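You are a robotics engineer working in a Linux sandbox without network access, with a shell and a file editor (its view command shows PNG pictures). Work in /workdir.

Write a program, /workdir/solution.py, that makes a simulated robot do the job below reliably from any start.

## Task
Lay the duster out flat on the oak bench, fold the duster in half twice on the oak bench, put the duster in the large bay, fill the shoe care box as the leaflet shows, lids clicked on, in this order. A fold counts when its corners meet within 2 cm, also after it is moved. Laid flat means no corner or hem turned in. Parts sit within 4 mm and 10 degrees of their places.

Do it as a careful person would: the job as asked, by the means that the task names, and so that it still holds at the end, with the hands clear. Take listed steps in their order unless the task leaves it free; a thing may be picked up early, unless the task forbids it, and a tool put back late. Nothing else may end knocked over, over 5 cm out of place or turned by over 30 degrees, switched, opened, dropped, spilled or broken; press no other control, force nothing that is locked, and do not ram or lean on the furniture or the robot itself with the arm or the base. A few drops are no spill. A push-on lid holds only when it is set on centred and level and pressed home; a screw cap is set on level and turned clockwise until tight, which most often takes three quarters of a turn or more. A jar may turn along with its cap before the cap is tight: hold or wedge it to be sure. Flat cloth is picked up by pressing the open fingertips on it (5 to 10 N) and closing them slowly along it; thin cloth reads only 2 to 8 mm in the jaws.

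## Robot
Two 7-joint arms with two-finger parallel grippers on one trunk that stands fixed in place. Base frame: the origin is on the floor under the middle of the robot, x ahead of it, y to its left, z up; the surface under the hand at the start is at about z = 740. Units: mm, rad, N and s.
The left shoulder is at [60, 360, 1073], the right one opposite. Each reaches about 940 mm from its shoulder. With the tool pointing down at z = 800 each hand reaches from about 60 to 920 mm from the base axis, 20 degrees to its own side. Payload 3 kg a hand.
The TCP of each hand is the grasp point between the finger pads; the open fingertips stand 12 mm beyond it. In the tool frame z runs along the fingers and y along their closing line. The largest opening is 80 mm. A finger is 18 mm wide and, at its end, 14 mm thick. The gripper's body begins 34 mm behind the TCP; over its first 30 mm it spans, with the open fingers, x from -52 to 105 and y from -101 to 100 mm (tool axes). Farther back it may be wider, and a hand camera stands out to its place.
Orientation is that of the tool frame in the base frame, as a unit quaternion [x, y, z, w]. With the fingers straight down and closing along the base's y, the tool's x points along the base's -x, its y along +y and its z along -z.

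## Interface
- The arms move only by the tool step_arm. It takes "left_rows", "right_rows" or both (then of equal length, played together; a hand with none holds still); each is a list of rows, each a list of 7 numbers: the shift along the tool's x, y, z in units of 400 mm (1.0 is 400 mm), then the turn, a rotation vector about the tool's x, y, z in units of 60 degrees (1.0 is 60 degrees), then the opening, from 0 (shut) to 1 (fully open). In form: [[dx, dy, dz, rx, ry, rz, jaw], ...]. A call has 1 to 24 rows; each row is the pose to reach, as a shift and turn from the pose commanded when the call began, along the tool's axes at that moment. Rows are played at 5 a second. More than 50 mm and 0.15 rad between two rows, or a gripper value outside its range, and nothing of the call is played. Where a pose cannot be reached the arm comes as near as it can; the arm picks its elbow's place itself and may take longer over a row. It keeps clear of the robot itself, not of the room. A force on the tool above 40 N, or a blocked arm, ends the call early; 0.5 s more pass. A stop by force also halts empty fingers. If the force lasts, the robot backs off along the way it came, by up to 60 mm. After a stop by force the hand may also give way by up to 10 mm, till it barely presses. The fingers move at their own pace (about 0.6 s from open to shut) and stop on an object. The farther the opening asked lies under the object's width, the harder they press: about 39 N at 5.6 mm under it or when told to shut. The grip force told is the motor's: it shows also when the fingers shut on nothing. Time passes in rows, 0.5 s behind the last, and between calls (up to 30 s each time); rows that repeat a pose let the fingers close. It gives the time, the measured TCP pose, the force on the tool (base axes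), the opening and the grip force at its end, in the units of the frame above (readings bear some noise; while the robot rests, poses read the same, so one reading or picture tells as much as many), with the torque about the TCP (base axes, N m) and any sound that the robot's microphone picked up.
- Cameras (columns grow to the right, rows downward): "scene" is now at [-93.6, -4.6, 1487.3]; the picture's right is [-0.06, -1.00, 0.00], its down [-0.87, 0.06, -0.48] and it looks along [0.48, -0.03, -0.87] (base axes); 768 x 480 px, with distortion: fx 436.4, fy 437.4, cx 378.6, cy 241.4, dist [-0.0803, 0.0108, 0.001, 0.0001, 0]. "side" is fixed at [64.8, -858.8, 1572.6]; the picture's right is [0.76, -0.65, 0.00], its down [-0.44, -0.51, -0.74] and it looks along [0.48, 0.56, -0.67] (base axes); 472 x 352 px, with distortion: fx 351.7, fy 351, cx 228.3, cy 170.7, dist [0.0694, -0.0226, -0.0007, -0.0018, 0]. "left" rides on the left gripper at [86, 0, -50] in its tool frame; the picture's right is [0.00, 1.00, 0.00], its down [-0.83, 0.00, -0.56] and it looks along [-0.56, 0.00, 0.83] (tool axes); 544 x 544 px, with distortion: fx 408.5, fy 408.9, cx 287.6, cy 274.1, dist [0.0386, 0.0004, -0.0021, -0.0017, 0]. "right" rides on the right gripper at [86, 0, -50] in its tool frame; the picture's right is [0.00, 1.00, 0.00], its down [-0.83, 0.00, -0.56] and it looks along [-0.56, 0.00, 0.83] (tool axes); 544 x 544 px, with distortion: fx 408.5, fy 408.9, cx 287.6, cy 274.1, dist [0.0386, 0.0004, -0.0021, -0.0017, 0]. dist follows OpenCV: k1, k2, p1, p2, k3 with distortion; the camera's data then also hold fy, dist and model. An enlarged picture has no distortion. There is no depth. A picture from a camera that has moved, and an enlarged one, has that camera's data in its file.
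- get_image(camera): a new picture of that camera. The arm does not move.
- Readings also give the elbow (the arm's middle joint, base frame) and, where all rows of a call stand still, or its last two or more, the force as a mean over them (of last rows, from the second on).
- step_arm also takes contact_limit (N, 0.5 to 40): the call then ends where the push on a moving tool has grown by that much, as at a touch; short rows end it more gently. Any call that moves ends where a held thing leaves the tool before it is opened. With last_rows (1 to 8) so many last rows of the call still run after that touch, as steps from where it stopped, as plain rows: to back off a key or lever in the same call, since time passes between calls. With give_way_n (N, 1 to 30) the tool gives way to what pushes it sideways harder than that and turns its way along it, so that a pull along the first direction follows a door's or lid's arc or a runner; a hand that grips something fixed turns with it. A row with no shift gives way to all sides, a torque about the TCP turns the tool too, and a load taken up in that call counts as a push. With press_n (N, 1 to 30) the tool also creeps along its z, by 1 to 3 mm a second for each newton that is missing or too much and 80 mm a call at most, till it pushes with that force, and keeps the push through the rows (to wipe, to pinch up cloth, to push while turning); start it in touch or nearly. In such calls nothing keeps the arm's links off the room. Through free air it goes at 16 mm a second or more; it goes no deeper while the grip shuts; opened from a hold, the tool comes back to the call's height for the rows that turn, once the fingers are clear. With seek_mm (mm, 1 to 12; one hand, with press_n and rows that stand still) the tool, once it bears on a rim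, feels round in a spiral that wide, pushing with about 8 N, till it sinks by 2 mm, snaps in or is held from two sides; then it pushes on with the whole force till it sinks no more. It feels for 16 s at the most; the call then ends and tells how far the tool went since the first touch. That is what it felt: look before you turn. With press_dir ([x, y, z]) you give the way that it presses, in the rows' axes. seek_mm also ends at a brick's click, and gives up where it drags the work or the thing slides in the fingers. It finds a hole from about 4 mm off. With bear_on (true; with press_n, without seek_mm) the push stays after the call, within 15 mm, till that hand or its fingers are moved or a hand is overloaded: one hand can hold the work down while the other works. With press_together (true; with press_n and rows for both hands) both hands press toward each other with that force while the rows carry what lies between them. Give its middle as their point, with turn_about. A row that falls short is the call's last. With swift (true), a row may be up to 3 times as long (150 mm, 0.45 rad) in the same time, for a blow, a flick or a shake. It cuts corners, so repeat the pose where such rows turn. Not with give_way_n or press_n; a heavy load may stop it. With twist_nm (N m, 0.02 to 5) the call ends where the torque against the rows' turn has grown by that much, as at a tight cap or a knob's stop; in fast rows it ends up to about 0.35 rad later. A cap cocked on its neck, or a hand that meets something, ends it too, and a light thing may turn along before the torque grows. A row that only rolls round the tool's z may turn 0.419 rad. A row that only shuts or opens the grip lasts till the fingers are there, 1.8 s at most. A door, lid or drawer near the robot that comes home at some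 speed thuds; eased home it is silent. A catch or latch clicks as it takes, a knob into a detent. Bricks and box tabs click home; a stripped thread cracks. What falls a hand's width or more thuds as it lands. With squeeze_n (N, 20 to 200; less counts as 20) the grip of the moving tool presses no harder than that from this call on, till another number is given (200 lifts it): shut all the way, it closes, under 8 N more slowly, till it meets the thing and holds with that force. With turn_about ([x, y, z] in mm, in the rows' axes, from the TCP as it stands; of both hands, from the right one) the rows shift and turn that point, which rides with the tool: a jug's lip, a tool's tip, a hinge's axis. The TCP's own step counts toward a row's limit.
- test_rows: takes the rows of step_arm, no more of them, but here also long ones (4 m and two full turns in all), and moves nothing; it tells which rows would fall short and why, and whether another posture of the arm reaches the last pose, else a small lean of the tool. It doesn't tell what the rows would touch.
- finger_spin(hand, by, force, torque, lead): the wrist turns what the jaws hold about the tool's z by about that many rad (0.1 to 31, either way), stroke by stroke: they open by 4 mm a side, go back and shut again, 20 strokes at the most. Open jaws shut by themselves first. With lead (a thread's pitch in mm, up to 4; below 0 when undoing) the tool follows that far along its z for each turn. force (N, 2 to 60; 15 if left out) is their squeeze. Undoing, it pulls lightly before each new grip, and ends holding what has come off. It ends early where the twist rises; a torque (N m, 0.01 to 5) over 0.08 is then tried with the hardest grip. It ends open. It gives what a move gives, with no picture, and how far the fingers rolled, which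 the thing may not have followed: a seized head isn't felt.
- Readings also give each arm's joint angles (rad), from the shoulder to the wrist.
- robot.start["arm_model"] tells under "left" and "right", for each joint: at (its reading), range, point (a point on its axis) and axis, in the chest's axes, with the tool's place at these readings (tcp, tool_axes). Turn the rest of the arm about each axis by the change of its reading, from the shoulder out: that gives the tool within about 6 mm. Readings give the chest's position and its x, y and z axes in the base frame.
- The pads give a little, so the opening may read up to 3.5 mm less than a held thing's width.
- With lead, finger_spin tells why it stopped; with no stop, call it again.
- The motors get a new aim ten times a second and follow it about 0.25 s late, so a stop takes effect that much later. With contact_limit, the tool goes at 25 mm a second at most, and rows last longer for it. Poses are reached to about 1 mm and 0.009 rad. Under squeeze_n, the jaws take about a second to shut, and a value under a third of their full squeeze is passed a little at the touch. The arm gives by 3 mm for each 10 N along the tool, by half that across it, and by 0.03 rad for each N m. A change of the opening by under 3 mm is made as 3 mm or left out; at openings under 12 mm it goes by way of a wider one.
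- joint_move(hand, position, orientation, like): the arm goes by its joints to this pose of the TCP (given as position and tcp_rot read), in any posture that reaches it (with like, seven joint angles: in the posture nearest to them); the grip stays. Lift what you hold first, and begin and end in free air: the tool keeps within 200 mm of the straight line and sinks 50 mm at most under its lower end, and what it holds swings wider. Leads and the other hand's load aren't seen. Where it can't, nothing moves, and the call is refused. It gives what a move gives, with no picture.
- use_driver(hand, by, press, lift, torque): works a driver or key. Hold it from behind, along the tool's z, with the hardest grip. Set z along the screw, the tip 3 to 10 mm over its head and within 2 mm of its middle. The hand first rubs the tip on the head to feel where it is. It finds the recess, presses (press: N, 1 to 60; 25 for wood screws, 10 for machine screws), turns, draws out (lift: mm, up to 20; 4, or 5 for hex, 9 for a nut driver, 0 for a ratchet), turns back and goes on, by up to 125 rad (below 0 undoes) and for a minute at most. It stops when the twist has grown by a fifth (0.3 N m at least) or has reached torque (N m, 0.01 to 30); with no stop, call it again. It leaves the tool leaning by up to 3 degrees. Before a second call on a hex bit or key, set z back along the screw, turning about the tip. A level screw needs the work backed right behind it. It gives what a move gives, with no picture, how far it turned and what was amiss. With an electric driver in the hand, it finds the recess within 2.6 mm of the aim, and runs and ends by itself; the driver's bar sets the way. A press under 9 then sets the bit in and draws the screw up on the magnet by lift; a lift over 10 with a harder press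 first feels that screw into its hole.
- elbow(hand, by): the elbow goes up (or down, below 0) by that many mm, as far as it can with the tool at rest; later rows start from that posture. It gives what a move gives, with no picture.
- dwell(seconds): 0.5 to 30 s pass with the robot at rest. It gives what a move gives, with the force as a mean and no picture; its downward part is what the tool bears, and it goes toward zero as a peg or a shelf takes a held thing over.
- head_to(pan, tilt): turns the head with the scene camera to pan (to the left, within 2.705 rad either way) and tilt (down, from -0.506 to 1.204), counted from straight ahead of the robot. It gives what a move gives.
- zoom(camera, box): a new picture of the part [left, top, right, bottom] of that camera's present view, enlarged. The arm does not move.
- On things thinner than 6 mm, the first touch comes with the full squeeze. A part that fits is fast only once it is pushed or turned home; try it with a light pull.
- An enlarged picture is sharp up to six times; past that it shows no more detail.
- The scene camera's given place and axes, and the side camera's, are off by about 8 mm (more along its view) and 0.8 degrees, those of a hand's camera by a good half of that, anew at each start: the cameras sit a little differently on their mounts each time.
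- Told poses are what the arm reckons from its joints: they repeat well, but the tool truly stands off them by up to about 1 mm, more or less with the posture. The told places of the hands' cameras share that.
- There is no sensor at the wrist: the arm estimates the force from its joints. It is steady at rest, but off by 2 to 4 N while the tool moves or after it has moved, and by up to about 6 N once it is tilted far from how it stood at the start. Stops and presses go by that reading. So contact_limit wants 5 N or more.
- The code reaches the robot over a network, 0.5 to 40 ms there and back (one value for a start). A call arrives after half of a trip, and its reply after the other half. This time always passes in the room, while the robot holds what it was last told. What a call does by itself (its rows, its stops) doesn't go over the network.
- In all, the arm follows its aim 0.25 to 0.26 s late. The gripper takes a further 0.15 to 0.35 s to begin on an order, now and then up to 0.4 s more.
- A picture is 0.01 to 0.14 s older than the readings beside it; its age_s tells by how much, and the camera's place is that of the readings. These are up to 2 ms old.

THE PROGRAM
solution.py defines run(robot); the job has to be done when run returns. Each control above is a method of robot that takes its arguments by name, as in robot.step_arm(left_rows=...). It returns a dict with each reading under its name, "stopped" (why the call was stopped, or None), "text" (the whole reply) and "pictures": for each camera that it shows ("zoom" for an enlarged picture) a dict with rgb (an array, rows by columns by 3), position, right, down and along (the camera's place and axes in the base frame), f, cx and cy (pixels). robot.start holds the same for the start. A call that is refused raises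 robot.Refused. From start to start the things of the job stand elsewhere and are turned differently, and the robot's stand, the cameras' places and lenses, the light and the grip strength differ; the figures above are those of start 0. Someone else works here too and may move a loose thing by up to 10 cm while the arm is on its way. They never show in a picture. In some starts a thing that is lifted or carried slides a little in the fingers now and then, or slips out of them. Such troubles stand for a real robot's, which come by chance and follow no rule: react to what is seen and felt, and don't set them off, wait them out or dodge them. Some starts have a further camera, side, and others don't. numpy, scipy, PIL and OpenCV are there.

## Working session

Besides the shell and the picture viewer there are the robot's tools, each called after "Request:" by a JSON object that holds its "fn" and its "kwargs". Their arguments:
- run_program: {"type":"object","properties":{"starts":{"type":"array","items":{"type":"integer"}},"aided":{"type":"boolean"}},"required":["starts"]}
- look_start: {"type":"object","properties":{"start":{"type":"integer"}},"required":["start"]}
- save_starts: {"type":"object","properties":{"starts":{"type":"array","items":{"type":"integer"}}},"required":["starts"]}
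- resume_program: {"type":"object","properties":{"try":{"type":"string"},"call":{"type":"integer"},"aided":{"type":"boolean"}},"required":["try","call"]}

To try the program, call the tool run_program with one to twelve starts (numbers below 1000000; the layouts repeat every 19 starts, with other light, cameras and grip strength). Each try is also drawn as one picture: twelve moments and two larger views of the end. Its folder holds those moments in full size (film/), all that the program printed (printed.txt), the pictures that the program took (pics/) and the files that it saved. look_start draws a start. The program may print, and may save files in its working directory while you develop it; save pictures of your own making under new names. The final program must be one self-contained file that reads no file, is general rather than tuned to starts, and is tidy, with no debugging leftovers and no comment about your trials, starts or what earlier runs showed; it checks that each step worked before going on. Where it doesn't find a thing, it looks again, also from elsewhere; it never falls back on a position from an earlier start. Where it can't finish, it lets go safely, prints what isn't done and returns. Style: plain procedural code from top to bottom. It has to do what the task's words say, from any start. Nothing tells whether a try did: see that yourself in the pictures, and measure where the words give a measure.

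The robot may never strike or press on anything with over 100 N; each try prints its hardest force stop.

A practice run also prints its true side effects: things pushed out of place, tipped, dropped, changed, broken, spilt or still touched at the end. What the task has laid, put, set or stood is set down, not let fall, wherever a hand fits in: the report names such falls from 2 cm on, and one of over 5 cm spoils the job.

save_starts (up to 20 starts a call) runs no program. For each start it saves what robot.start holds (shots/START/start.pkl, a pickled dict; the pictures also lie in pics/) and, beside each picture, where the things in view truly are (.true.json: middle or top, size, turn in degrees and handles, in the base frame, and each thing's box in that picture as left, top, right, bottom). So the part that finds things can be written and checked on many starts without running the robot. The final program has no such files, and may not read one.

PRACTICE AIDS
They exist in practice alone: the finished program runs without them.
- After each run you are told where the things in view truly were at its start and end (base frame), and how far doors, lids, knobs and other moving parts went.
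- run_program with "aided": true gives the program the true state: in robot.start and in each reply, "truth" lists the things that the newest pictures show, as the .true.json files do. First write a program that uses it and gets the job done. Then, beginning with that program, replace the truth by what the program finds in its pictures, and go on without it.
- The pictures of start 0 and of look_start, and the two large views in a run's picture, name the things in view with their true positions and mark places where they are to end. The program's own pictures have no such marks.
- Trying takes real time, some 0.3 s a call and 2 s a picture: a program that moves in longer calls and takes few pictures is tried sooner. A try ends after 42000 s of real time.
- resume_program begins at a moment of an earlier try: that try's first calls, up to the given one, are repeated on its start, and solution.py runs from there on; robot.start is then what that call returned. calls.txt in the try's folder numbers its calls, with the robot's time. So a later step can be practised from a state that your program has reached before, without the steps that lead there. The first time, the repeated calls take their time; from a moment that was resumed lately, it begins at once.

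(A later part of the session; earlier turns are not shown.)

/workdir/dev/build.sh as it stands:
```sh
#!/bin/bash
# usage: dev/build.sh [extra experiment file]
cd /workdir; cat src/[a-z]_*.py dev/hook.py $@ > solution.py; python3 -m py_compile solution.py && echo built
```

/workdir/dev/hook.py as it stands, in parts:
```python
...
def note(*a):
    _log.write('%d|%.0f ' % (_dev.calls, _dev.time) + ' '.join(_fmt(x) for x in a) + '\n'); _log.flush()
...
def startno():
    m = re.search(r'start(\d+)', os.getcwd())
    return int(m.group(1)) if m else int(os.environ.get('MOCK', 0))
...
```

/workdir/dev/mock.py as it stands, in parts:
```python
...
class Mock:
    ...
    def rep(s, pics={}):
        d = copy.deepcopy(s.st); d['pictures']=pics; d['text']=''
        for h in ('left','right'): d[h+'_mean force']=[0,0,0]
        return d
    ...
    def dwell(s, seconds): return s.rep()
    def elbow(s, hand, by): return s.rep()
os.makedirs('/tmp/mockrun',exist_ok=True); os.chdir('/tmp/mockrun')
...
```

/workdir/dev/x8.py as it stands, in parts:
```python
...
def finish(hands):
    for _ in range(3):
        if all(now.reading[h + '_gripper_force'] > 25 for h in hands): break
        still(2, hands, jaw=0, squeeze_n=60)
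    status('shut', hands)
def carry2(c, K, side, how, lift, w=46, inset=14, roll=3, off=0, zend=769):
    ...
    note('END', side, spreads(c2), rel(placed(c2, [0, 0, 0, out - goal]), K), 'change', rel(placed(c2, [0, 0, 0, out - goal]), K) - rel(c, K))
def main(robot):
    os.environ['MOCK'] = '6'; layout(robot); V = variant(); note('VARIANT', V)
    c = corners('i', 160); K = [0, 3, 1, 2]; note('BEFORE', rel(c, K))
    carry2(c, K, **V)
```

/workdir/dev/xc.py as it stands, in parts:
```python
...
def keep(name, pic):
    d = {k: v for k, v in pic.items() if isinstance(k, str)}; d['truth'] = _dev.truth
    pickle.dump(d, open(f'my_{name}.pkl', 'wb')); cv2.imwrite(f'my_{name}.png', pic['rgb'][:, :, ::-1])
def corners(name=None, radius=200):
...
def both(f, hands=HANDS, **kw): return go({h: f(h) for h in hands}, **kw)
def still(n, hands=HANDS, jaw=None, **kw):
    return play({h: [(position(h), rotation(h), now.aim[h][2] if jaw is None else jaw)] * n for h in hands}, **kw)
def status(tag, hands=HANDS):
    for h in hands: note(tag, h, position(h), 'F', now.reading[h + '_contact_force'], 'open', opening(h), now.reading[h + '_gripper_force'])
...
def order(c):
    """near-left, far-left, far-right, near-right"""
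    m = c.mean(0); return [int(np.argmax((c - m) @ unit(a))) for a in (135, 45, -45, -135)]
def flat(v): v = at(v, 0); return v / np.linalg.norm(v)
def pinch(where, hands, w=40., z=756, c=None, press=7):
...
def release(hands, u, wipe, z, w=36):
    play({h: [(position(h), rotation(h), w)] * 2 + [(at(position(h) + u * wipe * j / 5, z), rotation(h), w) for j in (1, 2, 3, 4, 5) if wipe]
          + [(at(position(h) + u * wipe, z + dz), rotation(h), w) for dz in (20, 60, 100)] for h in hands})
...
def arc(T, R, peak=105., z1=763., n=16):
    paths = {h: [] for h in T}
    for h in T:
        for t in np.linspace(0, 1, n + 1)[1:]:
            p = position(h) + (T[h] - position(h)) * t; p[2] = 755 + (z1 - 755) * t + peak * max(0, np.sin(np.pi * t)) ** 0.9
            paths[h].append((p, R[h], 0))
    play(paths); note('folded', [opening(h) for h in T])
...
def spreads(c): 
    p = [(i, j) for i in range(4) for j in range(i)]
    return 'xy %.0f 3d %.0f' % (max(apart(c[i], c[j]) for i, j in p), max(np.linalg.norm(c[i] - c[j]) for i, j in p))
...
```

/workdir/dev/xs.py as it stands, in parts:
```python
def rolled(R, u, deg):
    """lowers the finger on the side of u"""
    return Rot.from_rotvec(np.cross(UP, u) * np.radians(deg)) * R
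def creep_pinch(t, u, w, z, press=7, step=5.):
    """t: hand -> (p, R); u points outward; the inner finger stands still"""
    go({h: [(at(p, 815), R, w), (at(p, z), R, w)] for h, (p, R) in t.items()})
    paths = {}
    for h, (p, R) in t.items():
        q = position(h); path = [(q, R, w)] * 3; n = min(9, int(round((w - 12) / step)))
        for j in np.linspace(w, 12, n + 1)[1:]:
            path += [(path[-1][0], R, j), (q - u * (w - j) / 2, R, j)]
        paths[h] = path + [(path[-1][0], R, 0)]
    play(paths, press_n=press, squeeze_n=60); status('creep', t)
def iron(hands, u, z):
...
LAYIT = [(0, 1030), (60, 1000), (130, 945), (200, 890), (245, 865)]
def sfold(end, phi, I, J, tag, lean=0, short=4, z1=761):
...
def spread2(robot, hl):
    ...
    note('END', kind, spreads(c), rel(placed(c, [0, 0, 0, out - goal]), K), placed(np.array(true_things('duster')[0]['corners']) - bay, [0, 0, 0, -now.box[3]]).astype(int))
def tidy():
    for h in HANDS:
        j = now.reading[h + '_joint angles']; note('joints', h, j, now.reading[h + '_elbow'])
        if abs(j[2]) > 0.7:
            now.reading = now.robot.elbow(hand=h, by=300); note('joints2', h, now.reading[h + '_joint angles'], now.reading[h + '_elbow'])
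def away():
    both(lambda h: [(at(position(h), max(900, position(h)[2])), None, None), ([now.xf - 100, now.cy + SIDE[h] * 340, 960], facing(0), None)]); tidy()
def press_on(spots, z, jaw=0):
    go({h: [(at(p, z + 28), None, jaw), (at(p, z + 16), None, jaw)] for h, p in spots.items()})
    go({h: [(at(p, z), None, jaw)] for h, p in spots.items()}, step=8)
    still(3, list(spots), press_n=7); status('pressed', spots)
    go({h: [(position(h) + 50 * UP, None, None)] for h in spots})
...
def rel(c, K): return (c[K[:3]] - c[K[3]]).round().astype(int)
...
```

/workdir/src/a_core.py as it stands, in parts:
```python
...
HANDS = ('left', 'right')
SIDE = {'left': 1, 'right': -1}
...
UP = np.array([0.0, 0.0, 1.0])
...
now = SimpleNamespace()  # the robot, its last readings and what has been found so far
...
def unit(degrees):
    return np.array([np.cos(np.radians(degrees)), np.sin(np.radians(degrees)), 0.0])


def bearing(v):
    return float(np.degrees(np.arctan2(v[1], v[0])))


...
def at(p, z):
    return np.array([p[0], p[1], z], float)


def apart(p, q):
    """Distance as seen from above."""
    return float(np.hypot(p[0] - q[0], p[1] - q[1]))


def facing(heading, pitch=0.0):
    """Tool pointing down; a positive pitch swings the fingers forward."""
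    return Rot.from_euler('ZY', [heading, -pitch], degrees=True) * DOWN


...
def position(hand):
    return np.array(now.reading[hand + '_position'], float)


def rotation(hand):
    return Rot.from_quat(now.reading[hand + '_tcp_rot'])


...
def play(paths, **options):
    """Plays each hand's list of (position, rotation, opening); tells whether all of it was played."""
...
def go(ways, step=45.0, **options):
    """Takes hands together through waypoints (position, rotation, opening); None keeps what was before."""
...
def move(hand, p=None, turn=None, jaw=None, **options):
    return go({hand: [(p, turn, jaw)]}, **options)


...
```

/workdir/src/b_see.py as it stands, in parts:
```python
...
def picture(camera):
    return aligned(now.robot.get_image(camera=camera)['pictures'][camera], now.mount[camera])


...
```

View /workdir/tmp/m.png

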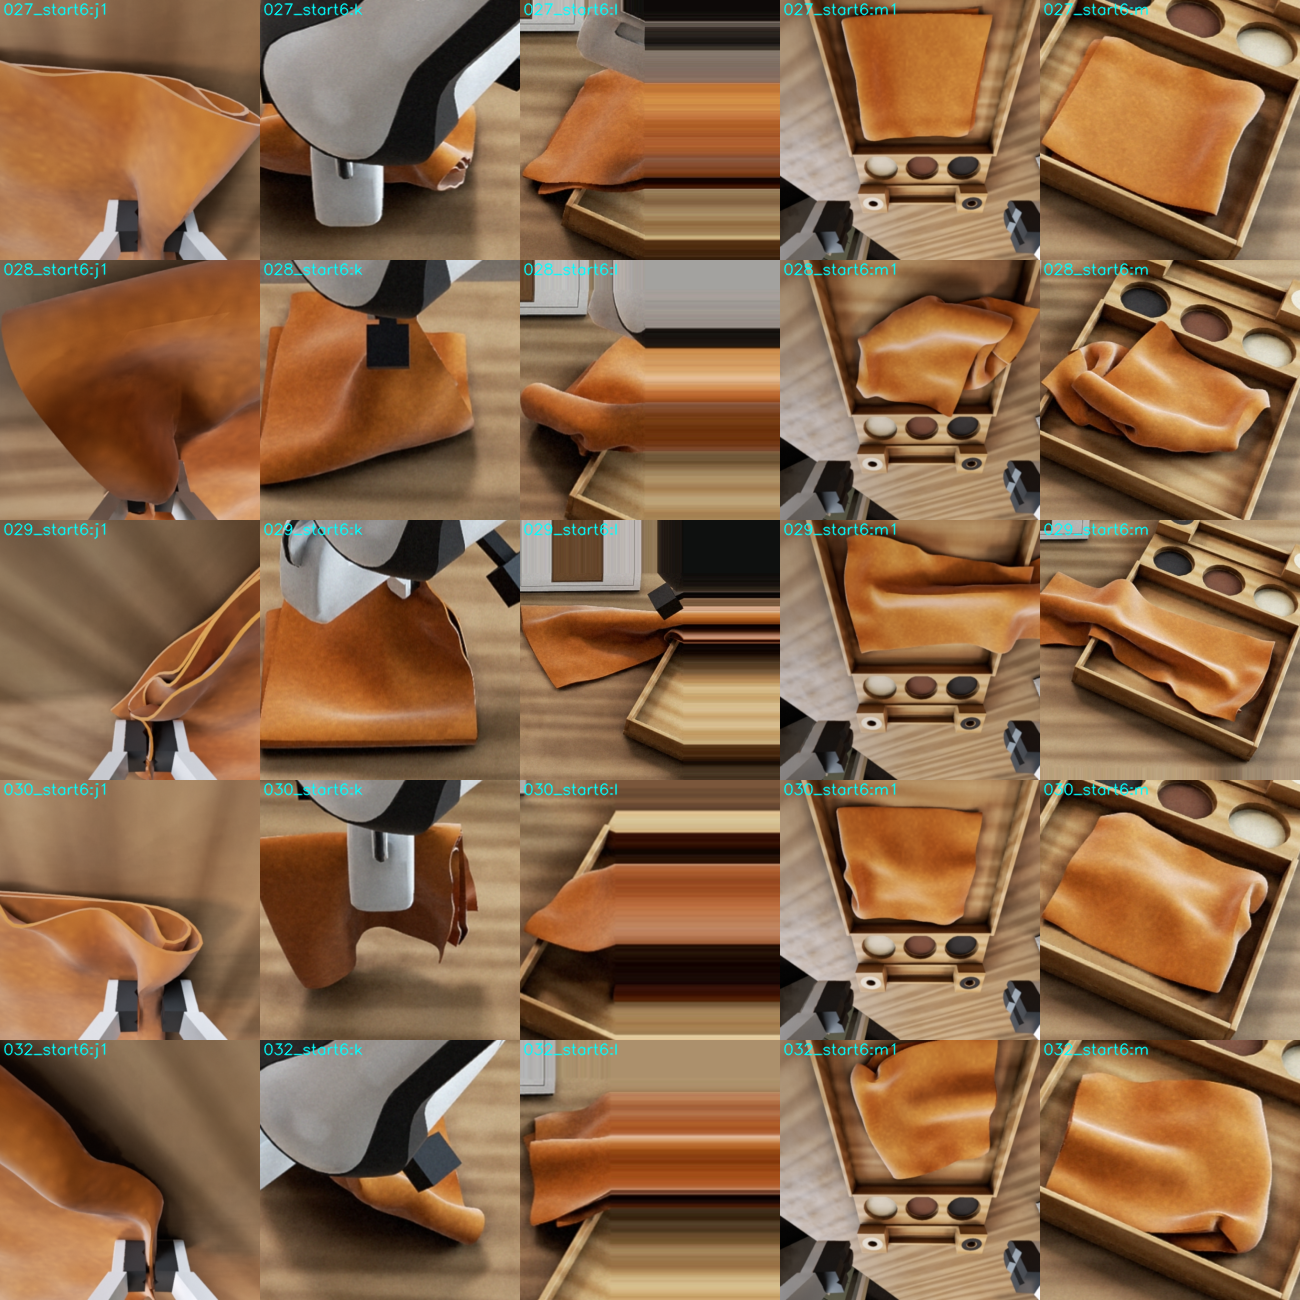

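```bash
cd /workdir
python3 - <<'E'
s=open('/workdir/dev/x8.py').read()
i=s.index('def main'); open('/workdir/dev/xs.py','a').write(s[:i])
s=open('/workdir/dev/xs.py').read()
i=s.index('def tidy'); j=s.index('def away')
s=s[:i]+'''def tidy():
    for h in HANDS:
        j = now.reading[h + '_joint angles']
        if abs(j[2]) > 0.6:
            note('joints', h, j)
            try: now.reading = now.robot.joint_move(hand=h, position=position(h).tolist(), orientation=rotation(h).as_quat().tolist(), like=[0, 0, 0, 2.2, 0, 1, 0])
            except Exception as e: note('refused', e)
            note('joints2', h, now.reading[h + '_joint angles'])
'''+s[j:]
s=s.replace("    play(paths, press_n=press, squeeze_n=60); status('creep', t)","    if not play(paths, press_n=press, squeeze_n=60): still(2, list(t), jaw=0, squeeze_n=60)\n    status('creep', t)")
s=s.replace("    for _ in range(3):\n        if all(now.reading[h + '_gripper_force'] > 25","    for _ in range(1):\n        if all(now.reading[h + '_gripper_force'] > 25")
s+='''
def square(c):
    """ideal corners from the two near ones"""
    k = order(c); q = c[k].copy(); s = unit(bearing(q[0] - q[3]) - 90); q[1] = q[0] + 293 * s; q[2] = q[3] + 293 * s
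    return k, q, s
def first(c, kind, short, dx, stretch):
    k, q, s = square(c); u = unit(bearing(s) - 90); far, near = ('right', 'left') if now.cy < 0 else ('left', 'right'); S = {far: 1, near: -1}
    note('square', (c[k] - q).round().astype(int)[1:3])
    lean = 8; i0, i1, j0, j1 = (0, 1, 3, 2) if kind == 'F' else (3, 2, 0, 1); inward = u if kind == 'F' else -u
    R = {h: facing(bearing(s) + (180 if h == far and 0 else 0)) for h in HANDS}; I = {far: k[i1], near: k[i0]}
    where = lambda c, h, e: (c[I[h]] + (11 + e) * inward - 14 * S[h] * s, R[h])
    both(lambda h: [(at(where(c, h, 0)[0], 880), R[h], 40)]); pinch(where, HANDS, c=c); c = corners('d', 230)
    half = apart(position('left'), position('right')) / 2 + stretch
    def goal(c):
        t = flat(c[k[j0]] - (position(near) if 0 else c[k[j0]] - s))
        return c[k[j0]] + (146.5 + dx) * s
    if kind == 'F':
        m = goal(c); T = {h: m - (short + (4 if h == far else 0)) * u + half * S[h] * s for h in HANDS}
        arc(T, R, z1=761); release(HANDS, u, 50, 759)
    else:
        mid = (position('left') + position('right')) / 2; top = at([mid[0], now.cy - 110], 0); s = unit(0); u = unit(-90); R = {h: facing(0) for h in HANDS}
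        P = lambda c, z, s=s: {h: (at(c + half * S[h] * s, z), facing(bearing(s)), None) for h in HANDS}
        poses = [P(mid, 830), P(mid - 70 * u, 950), P(top, 1045)]
        go({h: [p[h] for p in poses] for h in HANDS}, step=35); still(2)
        poses = [P(top - d * u, z) for d, z in LAYIT + [(190, 862), (140, 848)]]
        go({h: [p[h] for p in poses] for h in HANDS}, step=25); c = corners('dl', 230)
        s = flat(c[k[j1]] - c[k[j0]]); m = goal(c) - short * u; mid = (position('left') + position('right')) / 2
        poses = [P(mid + (m - mid) * t, 761 + 87 * np.sin(np.pi / 2 * (1 - t)) ** 0.9, s) for t in np.linspace(0, 1, 9)[1:]]
        go({h: [p[h] for p in poses] for h in HANDS})
        play({h: [(position(h), rotation(h), 36)] * 2 + [(position(h) + dz * UP, rotation(h), 36) for dz in (15, 30)] for h in HANDS})
        press_on({h: position(h) + 2 * u for h in HANDS}, 757)
    return [k[i1], k[j1], k[i0], k[j0]]
'''
open('/workdir/dev/xs.py','w').write(s)
m=open('/workdir/dev/mock.py').read()
m=m.replace("    def elbow(","    def joint_move(s, **kw): json.dumps(kw); return s.rep()\n    def elbow(");open('/workdir/dev/mock.py','w').write(m)
E
cat > dev/x9.py <<'E'
STARTS = [0, 2, 3, 6, 9, 12, 13, 15]
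def main(robot):
    V = STARTS.index(startno()); kind = 'FS'[V % 2]; dx = (0, 6)[V // 2 % 2]; w = (44, 58)[V // 4]
    note('VARIANT', kind, dx, w)
    c = spread2(robot, 68); away()
    K = first(c, kind, 24 if kind == 'F' else 14, dx, 3); away(); c = corners('f', 200); note('ERR1', c[K[0]] - c[K[1]], c[K[2]] - c[K[3]])
    held, free = K[:2], K[2:]; D = 'right'
    u = flat(c[K[1]] - c[K[3]]); s = unit(bearing(u) + 90); R = {h: facing(bearing(u) - 90 * SIDE[h], 5) for h in HANDS}
    t = {h: (c[held].mean(0) - (w / 2 - 10) * u + (12 if h == D else 128) * s, rolled(R[h], u, 2)) for h in HANDS}
    both(lambda h: [(at(t[h][0], 880), R[h], w)])
    for h in HANDS: keep('f' + h[0], picture(h))
    creep_pinch(t, u, w, 758); c1 = corners('g', 200); note('DRAG', (c1 - c)[K].round().astype(int))
    sfold(at([now.xf - 25, now.cy], 0), 90, {D: held}, {D: free}, 'h', z1=764, short=15 + (w - 44) / 2, lean=5)
    c = corners(); note('ERR2', spreads(c), rel(c, K), 'tcp', position(D) - c[K[3]]); keep('h2', picture(D)); q = {h: position(h) for h in HANDS}; u = unit(0)
    press_on({h: q[h] + 7 * u for h in HANDS}, 760); c = corners(); note('ERR2', spreads(c), rel(c, K)); keep('h3', picture(D))
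    if c[K[0], 2] - c[K[3], 2] > 7:
        press_on({D: c[K[0]] + [-8, 5, 0]}, 760); c = corners(); note('ERR2b', spreads(c), rel(c, K)); keep('h4', picture(D))
    if c[K[0], 2] - c[K[3], 2] > 7:
        p = c[K[0]] + [-20, 8, 0]; go({D: [(at(p, 790), None, 28), (at(p, 760), None, 28)]}); p = position(D)
        play({D: [(p, rotation(D), j) for j in (28, 28, 28, 16, 16)]}, press_n=6, squeeze_n=60); move(D, position(D) + 30 * UP, jaw=16)
        c = corners(); note('ERR2c', spreads(c), rel(c, K)); keep('h5', picture(D))
    away(); c = corners('i', 160); carry2(c, K, 'A', 'creep', 85)
E
dev/build.sh dev/xc.py dev/xs.py dev/x9.py && for k in 0 2 15; do python3 dev/mock.py $k && tail -2 /tmp/mockrun/log.txt | cut -c1-200; done
```

```text
built
0 ok 96.1
69|96 END A xy 410 3d 410 [[319,-258,0],[30,-288,0],[288,30,0]] change [[29,-548,0],[-260,-288,0],[288,-260,0]]
69|96 END real 0.35
2 ok 108.2
77|108 END A xy 410 3d 410 [[-247,-328,0],[40,-287,0],[-287,-40,0]] change [[-537,-38,0],[-250,-287,0],[-287,250,0]]
77|108 END real 0.37
15 ok 112.6
77|113 END A xy 410 3d 410 [[-160,-378,0],[109,-269,0],[-269,-109,0]] change [[-450,-88,0],[-181,-269,0],[-269,181,0]]
77|113 END real 0.39
```

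```bash
cd /workdir; ls; wc -l src/*.py dev/*.py; cat dev/x9.py
```

```text
__pycache__
dev
pics
runs
shots
solution.py
src
start0
tmp
   176 src/a_core.py
   132 src/b_see.py
   207 src/c_find.py
   130 src/e_parts.py
   160 dev/base.py
    51 dev/cl.py
    53 dev/cl2.py
    21 dev/e1.py
    22 dev/e10.py
    36 dev/e2.py
    20 dev/e3.py
    60 dev/e4.py
    75 dev/e5.py
    20 dev/e6.py
    52 dev/e7.py
    29 dev/e8.py
    41 dev/e9.py
    49 dev/hook.py
   114 dev/lib.py
    44 dev/mock.py
    15 dev/mont.py
    28 dev/off.py
    18 dev/q.py
    81 dev/see.py
    15 dev/stages.py
    12 dev/sum.py
     7 dev/x1.py
    14 dev/x2.py
    41 dev/x3.py
    26 dev/x4.py
    32 dev/x5.py
    28 dev/x6.py
    14 dev/x7.py
    34 dev/x8.py
    22 dev/x9.py
   133 dev/xc.py
   175 dev/xs.py
  2187 total
STARTS = [0, 2, 3, 6, 9, 12, 13, 15]
def main(robot):
    V = STARTS.index(startno()); kind = 'FS'[V % 2]; dx = (0, 6)[V // 2 % 2]; w = (44, 58)[V // 4]
    note('VARIANT', kind, dx, w)
    c = spread2(robot, 68); away()
    K = first(c, kind, 24 if kind == 'F' else 14, dx, 3); away(); c = corners('f', 200); note('ERR1', c[K[0]] - c[K[1]], c[K[2]] - c[K[3]])
    held, free = K[:2], K[2:]; D = 'right'
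    u = flat(c[K[1]] - c[K[3]]); s = unit(bearing(u) + 90); R = {h: facing(bearing(u) - 90 * SIDE[h], 5) for h in HANDS}
    t = {h: (c[held].mean(0) - (w / 2 - 10) * u + (12 if h == D else 128) * s, rolled(R[h], u, 2)) for h in HANDS}
    both(lambda h: [(at(t[h][0], 880), R[h], w)])
    for h in HANDS: keep('f' + h[0], picture(h))
    creep_pinch(t, u, w, 758); c1 = corners('g', 200); note('DRAG', (c1 - c)[K].round().astype(int))
    sfold(at([now.xf - 25, now.cy], 0), 90, {D: held}, {D: free}, 'h', z1=764, short=15 + (w - 44) / 2, lean=5)
    c = corners(); note('ERR2', spreads(c), rel(c, K), 'tcp', position(D) - c[K[3]]); keep('h2', picture(D)); q = {h: position(h) for h in HANDS}; u = unit(0)
    press_on({h: q[h] + 7 * u for h in HANDS}, 760); c = corners(); note('ERR2', spreads(c), rel(c, K)); keep('h3', picture(D))
    if c[K[0], 2] - c[K[3], 2] > 7:
        press_on({D: c[K[0]] + [-8, 5, 0]}, 760); c = corners(); note('ERR2b', spreads(c), rel(c, K)); keep('h4', picture(D))
    if c[K[0], 2] - c[K[3], 2] > 7:
        p = c[K[0]] + [-20, 8, 0]; go({D: [(at(p, 790), None, 28), (at(p, 760), None, 28)]}); p = position(D)
        play({D: [(p, rotation(D), j) for j in (28, 28, 28, 16, 16)]}, press_n=6, squeeze_n=60); move(D, position(D) + 30 * UP, jaw=16)
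        c = corners(); note('ERR2c', spreads(c), rel(c, K)); keep('h5', picture(D))
    away(); c = corners('i', 160); carry2(c, K, 'A', 'creep', 85)
```

```bash
cd /workdir; cat dev/xs.py
```

```text
def rolled(R, u, deg):
    """lowers the finger on the side of u"""
    return Rot.from_rotvec(np.cross(UP, u) * np.radians(deg)) * R
def creep_pinch(t, u, w, z, press=7, step=5.):
    """t: hand -> (p, R); u points outward; the inner finger stands still"""
    go({h: [(at(p, 815), R, w), (at(p, z), R, w)] for h, (p, R) in t.items()})
    paths = {}
    for h, (p, R) in t.items():
        q = position(h); path = [(q, R, w)] * 3; n = min(9, int(round((w - 12) / step)))
        for j in np.linspace(w, 12, n + 1)[1:]:
            path += [(path[-1][0], R, j), (q - u * (w - j) / 2, R, j)]
        paths[h] = path + [(path[-1][0], R, 0)]
    if not play(paths, press_n=press, squeeze_n=60): still(2, list(t), jaw=0, squeeze_n=60)
    status('creep', t)
def iron(hands, u, z):
    q = {h: position(h) for h in hands}
    go({h: [(at(q[h] + 4 * u, z + 24), None, 0), (at(q[h] + 2 * u, z + 14), None, 0)] for h in hands})
    go({h: [(at(q[h] - 7 * u, z), None, 0)] for h in hands}, step=4)
    still(3, hands, press_n=7); status('ironed', hands)
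    go({h: [(position(h) + 60 * UP, None, 40)] for h in hands})
LAYIT = [(0, 1030), (60, 1000), (130, 945), (200, 890), (245, 865)]
def sfold(end, phi, I, J, tag, lean=0, short=4, z1=761):
    half = apart(position('left'), position('right')) / 2 - 1; u = unit(phi - 90); s = unit(phi)
    mid = (position('left') + position('right')) / 2; phi0 = bearing(position('left') - position('right'))
    top = end + 45 * u
    def P(c, ph, z, l):
        return {h: (p, back(p, R) if abs(ph - 90) < 20 else R) for h, (p, R) in pair(c, ph, half, z, l).items()}
    poses = [P(mid, phi0, 830, 0), P(mid - [70, 0, 0], phi0, 950, 0), P(mid - [70, 0, 0], phi0, 1045, 0)]; mid = mid - [70, 0, 0]
    poses += [P(mid + (top - mid) * t, phi0 + (phi - phi0) * t, 1045, lean * t) for t in ((.25, .5, .75, 1) if abs(phi - phi0) > 20 else (1,))]
    ok = go({h: [(*p[h], None) for p in poses] for h in HANDS}, step=35); still(3)
    c = corners(tag + 'h', 230); note('hang', ok, [opening(h) for h in HANDS])
    ok = go({h: [(*P(top - d * u, phi, z, lean)[h], None) for d, z in LAYIT + [(190, 862), (140, 848)]] for h in HANDS}, step=25)
    c = corners(tag + 'l', 230); keep(tag + 'L', picture('left')); keep(tag + 'R', picture('right'))
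    free = {h: c[J[h]].mean(0) for h in J}; held = {h: c[I[h]].mean(0) - position(h) for h in I}
    note('free', ok, {h: (c[J[h]] - end).round().tolist() for h in J}, 'held', {h: _fmt(held[h]) for h in I})
    goal = {h: free[h] - (held[h] @ s) * s - short * u for h in J}
    if len(J) == 2: m = (goal['left'] + goal['right']) / 2; phi2 = wrap(bearing(goal['left'] - goal['right']), phi)
    else: h, = J; m = goal[h] - SIDE[h] * half * s; phi2 = phi
    mid = (position('left') + position('right')) / 2; D = apart(m, mid)
    poses = [P(mid + (m - mid) * t, phi + (phi2 - phi) * t, z1 + (848 - z1) * np.sin(np.pi / 2 * (1 - t)) ** 0.9, lean) for t in np.linspace(0, 1, 9)[1:]]
    go({h: [(*p[h], 0) for p in poses] for h in HANDS}); status('down')
    play({h: [(position(h), rotation(h), 36)] * 2 + [(position(h) + dz * UP, rotation(h), 36) for dz in (15, 30)] for h in HANDS})
    return u
def lay1(hl):
    lay({'left': hl, 'right': 45}, 255)
def spread2(robot, hl):
    layout(robot); _dev.truth = robot.start['truth']['things'] if isinstance(robot.start['truth'], dict) else robot.start['truth']
    c = np.array(true_things('duster')[0]['own_corners'])
    now.reading = robot.head_to(pan=0.0, tilt=0.9); park(*HANDS); corners()
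    move('left', at(c[0], 900), facing(-127))
    pinch(lambda c, h, e: (c[0] - (11 + e) * unit(-37), facing(-127)), ['left'], w=40, c=c)
    go({'left': [(position('left') + 70 * UP, None, None), (at(c[3] + [130, 170, 0], 850), facing(-70), None)]}, step=35)
    c = corners(); move('right', at(c[3], 900), facing(8))
    pinch(lambda c, h, e: (c[3] - (11 + e) * unit(-82), facing(8)), ['right'], c=c)
    lay1(hl); clear()
    now.focus = [now.xf - 130, now.cy, 740]
    return corners('b', 230)
def carry(kind, c, u1, K=None, w=46, roll=3, off=0):
    """packet: second spine near, open side towards u1"""
    q = np.array(true_things('duster')[0]['corners']); k = order(q); hand = 'right'; bay = placed(BAY, now.box)[0]; mid = q.mean(0)
    a = bearing(q[k[0]] - q[k[3]]) - 90; sg = np.sign(u1[1])
    if kind == 'spine': m, out, reach, inset, w, roll = (q[k[0]] + q[k[3]]) / 2 + off * unit(a - 90), a + 180, 75, w / 2 - 9, w, roll
    if kind == 'centre': m, out, reach, inset, w, roll = q[k[3] if sg > 0 else k[0]], a + 180 + 45 * sg, 106, 20, 54, 3
    if kind == 'corners': m, out, reach, inset, w, roll = c.mean(0), a + 45 * sg, 106, 17, 60, 4
    u = unit(out); R = facing(wrap(out + 90, 50, 180))
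    goal = now.box[3] - (90 if kind == 'spine' else 135); v = unit(goal); turn = wrap(goal - out)
    h0 = min((out + 90 + 180 * j for j in range(-3, 3)), key=lambda x: max(abs(x - 40), abs(x + turn - 40))); R = facing(h0); R2 = facing(h0 + turn)
    note('carry', kind, out, h0, h0 + turn)
    move(hand, at(m, 880), R); creep_pinch({hand: (m - inset * u, rolled(R, u, roll))}, u, w, 763)
    c1 = corners('j', 160); note('DRAG', (c1 - c)[K].round().astype(int)); keep('j1', picture(hand))
    L = 2 * reach; end = bay + (reach - 15) * v + off * unit(goal + 90); hi = 790 + L - 20
    go({hand: [(at(position(hand) - 30 * u, 830), R, None), (at(position(hand) - 50 * u, hi), None, None)]}, step=25); corners('k', 160)
    go({hand: [(at(end - (L + 10) * v, hi), R2, None)] + [(at(end - f * L * v, 769 + g * (hi - 769)), None, None) for f, g in ((.67, .8), (.37, .53), (.13, .24), (0, 0))]}, step=25)
    status('set', [hand]); release([hand], v, 0, 769, 30); now.focus = bay
    go({hand: [(at(bay, 930), facing(now.box[3]), 80)]}); keep('m1', picture(hand)); park(hand); c = corners('m', 160)
    note('END', kind, spreads(c), rel(placed(c, [0, 0, 0, out - goal]), K), placed(np.array(true_things('duster')[0]['corners']) - bay, [0, 0, 0, -now.box[3]]).astype(int))
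def tidy():
    for h in HANDS:
        j = now.reading[h + '_joint angles']
        if abs(j[2]) > 0.6:
            note('joints', h, j)
            try: now.reading = now.robot.joint_move(hand=h, position=position(h).tolist(), orientation=rotation(h).as_quat().tolist(), like=[0, 0, 0, 2.2, 0, 1, 0])
            except Exception as e: note('refused', e)
            note('joints2', h, now.reading[h + '_joint angles'])
def away():
    both(lambda h: [(at(position(h), max(900, position(h)[2])), None, None), ([now.xf - 100, now.cy + SIDE[h] * 340, 960], facing(0), None)]); tidy()
def press_on(spots, z, jaw=0):
    go({h: [(at(p, z + 28), None, jaw), (at(p, z + 16), None, jaw)] for h, p in spots.items()})
    go({h: [(at(p, z), None, jaw)] for h, p in spots.items()}, step=8)
    still(3, list(spots), press_n=7); status('pressed', spots)
    go({h: [(position(h) + 50 * UP, None, None)] for h in spots})
def flap(c, short=27):
    k = order(c); far, near = ('right', 'left') if now.cy < 0 else ('left', 'right'); S = {far: 1, near: -1}
    I = {far: k[1], near: k[0]}; J = {far: k[2], near: k[3]}
    s = flat(c[k[1]] - c[k[0]]); u = unit(bearing(s) - 90); R = {h: facing(bearing(s)) for h in HANDS}
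    where = lambda c, h, e: (c[I[h]] + (11 + e) * u - 14 * S[h] * s, R[h])
    both(lambda h: [(at(where(c, h, 0)[0], 880), R[h], 40)])
    for h in HANDS: keep('c' + h[0], picture(h))
    pinch(where, HANDS, c=c); c = corners('d', 230)
    s = flat(c[k[2]] - c[k[3]]); u = unit(bearing(s) - 90); half = apart(position('left'), position('right')) / 2; m = (c[k[2]] + c[k[3]]) / 2
    arc({h: m - short * u + half * S[h] * s for h in HANDS}, {h: facing(bearing(s)) for h in HANDS}, z1=761)
    release(HANDS, u, 50, 759)
    return [I[far], J[far], I[near], J[near]], far, near
def rel(c, K): return (c[K[:3]] - c[K[3]]).round().astype(int)
def second(c, K, d=14, roll=2, short=8, w=44):
    held, free = K[:2], K[2:]; D = 'right'
    u = flat(c[K[1]] - c[K[3]]); s = unit(bearing(u) + 90); R = {h: facing(bearing(u) - 90 * SIDE[h]) for h in HANDS}
    t = {h: (c[held].mean(0) - 12 * u + (d if h == D else 130) * s, rolled(R[h], u, roll)) for h in HANDS}
    both(lambda h: [(at(t[h][0], 880), R[h], w)])
    for h in HANDS: keep('f' + h[0], picture(h))
    creep_pinch(t, u, w, 758)
    c1 = corners('g', 200); note('DRAG', (c1 - c)[K].round().astype(int))
    sfold(at([now.xf - 25, now.cy], 0), 90, {D: held}, {D: free}, 'h', z1=764, short=short)
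def variant():
    f = '/workdir/dev/queue.json'; q = json.load(open(f)); json.dump(q[1:], open(f, 'w')); return q[0]
def finish(hands):
    for _ in range(1):
        if all(now.reading[h + '_gripper_force'] > 25 for h in hands): break
        still(2, hands, jaw=0, squeeze_n=60)
    status('shut', hands)
def carry2(c, K, side, how, lift, w=46, inset=14, roll=3, off=0, zend=769):
    q = np.array(true_things('duster')[0]['corners']); k = order(q); q = q[k]; hand = 'right'; bay = placed(BAY, now.box)[0]; mid = q.mean(0)
    a = bearing(q[0] - q[3]) - 90
    out = a + {'A': 180, 'B': 90, 'C': 0, 'D': -90, 'AB': 135, 'CD': -45}[side]; u = unit(out); t = unit(out + 90); diag = len(side) == 2
    reach = max((p - mid) @ u for p in (c if side in ('C', 'D', 'CD') else q))
    m = mid + reach * u + (((c.mean(0) if side == 'CD' else q[0]) - mid) @ t if diag else off) * t
    goal = now.box[3] - (135 if diag else 90); v = unit(goal); turn = wrap(goal - out)
    h0 = min((out + 90 + 180 * j for j in range(-3, 3)), key=lambda x: max(abs(x - 40), abs(x + turn - 40))); R = facing(h0); R2 = facing(h0 + turn)
    move(hand, at(m, 880), R); p = m - inset * u
    if how == 'creep': creep_pinch({hand: (p, rolled(R, u, roll))}, u, w, 763)
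    else:
        go({hand: [(at(p, 815), rolled(R, u, roll), w), (at(p, 763), None, w)]})
        play({hand: [(position(hand), rotation(hand), w)] * 3 + [(position(hand), rotation(hand), 0)]}, press_n=7, squeeze_n=60)
    finish([hand]); c1 = corners('j', 160); note('DRAG', (c1 - c)[K].round().astype(int)); keep('j1', picture(hand))
    end = bay + ((position(hand) - mid) @ u + 10) * v + ((position(hand) - mid) @ t) * unit(goal + 90); L = 2 * reach; hi = 740 + lift
    go({hand: [(at(position(hand) - 0.2 * min(lift, 200) * u, hi), R, None)]}, step=25); corners('k', 160)
    go({hand: [(at(end - (L + 50) * v, hi), R2, None), (at(end - L * v, hi), None, None)] + [(at(end - f * L * v, zend + g * (hi - zend)), None, None) for f, g in ((.67, .85),)]}, step=25)
    corners('l', 180)
    go({hand: [(at(end - f * L * v, zend + g * (hi - zend)), None, None) for f, g in ((.37, .6), (.13, .27), (0, 0))]}, step=25)
    now.focus = bay; c2 = corners(); note('HELD', rel(placed(c2, [0, 0, 0, out - goal]), K))
    release([hand], v, 0, zend, 30)
    go({hand: [(at(bay, 930), facing(now.box[3]), 80)]}); keep('m1', picture(hand)); park(hand); c2 = corners('m', 160)
    note('END', side, spreads(c2), rel(placed(c2, [0, 0, 0, out - goal]), K), 'change', rel(placed(c2, [0, 0, 0, out - goal]), K) - rel(c, K))

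def square(c):
    """ideal corners from the two near ones"""
    k = order(c); q = c[k].copy(); s = unit(bearing(q[0] - q[3]) - 90); q[1] = q[0] + 293 * s; q[2] = q[3] + 293 * s
    return k, q, s
def first(c, kind, short, dx, stretch):
    k, q, s = square(c); u = unit(bearing(s) - 90); far, near = ('right', 'left') if now.cy < 0 else ('left', 'right'); S = {far: 1, near: -1}
    note('square', (c[k] - q).round().astype(int)[1:3])
    lean = 8; i0, i1, j0, j1 = (0, 1, 3, 2) if kind == 'F' else (3, 2, 0, 1); inward = u if kind == 'F' else -u
    R = {h: facing(bearing(s) + (180 if h == far and 0 else 0)) for h in HANDS}; I = {far: k[i1], near: k[i0]}
    where = lambda c, h, e: (c[I[h]] + (11 + e) * inward - 14 * S[h] * s, R[h])
    both(lambda h: [(at(where(c, h, 0)[0], 880), R[h], 40)]); pinch(where, HANDS, c=c); c = corners('d', 230)
    half = apart(position('left'), position('right')) / 2 + stretch
    def goal(c):
        t = flat(c[k[j0]] - (position(near) if 0 else c[k[j0]] - s))
        return c[k[j0]] + (146.5 + dx) * s
    if kind == 'F':
        m = goal(c); T = {h: m - (short + (4 if h == far else 0)) * u + half * S[h] * s for h in HANDS}
        arc(T, R, z1=761); release(HANDS, u, 50, 759)
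    else:
        mid = (position('left') + position('right')) / 2; top = at([mid[0], now.cy - 110], 0); s = unit(0); u = unit(-90); R = {h: facing(0) for h in HANDS}
        P = lambda c, z, s=s: {h: (at(c + half * S[h] * s, z), facing(bearing(s)), None) for h in HANDS}
        poses = [P(mid, 830), P(mid - 70 * u, 950), P(top, 1045)]
        go({h: [p[h] for p in poses] for h in HANDS}, step=35); still(2)
        poses = [P(top - d * u, z) for d, z in LAYIT + [(190, 862), (140, 848)]]
        go({h: [p[h] for p in poses] for h in HANDS}, step=25); c = corners('dl', 230)
        s = flat(c[k[j1]] - c[k[j0]]); m = goal(c) - short * u; mid = (position('left') + position('right')) / 2
        poses = [P(mid + (m - mid) * t, 761 + 87 * np.sin(np.pi / 2 * (1 - t)) ** 0.9, s) for t in np.linspace(0, 1, 9)[1:]]
        go({h: [p[h] for p in poses] for h in HANDS})
        play({h: [(position(h), rotation(h), 36)] * 2 + [(position(h) + dz * UP, rotation(h), 36) for dz in (15, 30)] for h in HANDS})
        press_on({h: position(h) + 2 * u for h in HANDS}, 757)
    return [k[i1], k[j1], k[i0], k[j0]]
```

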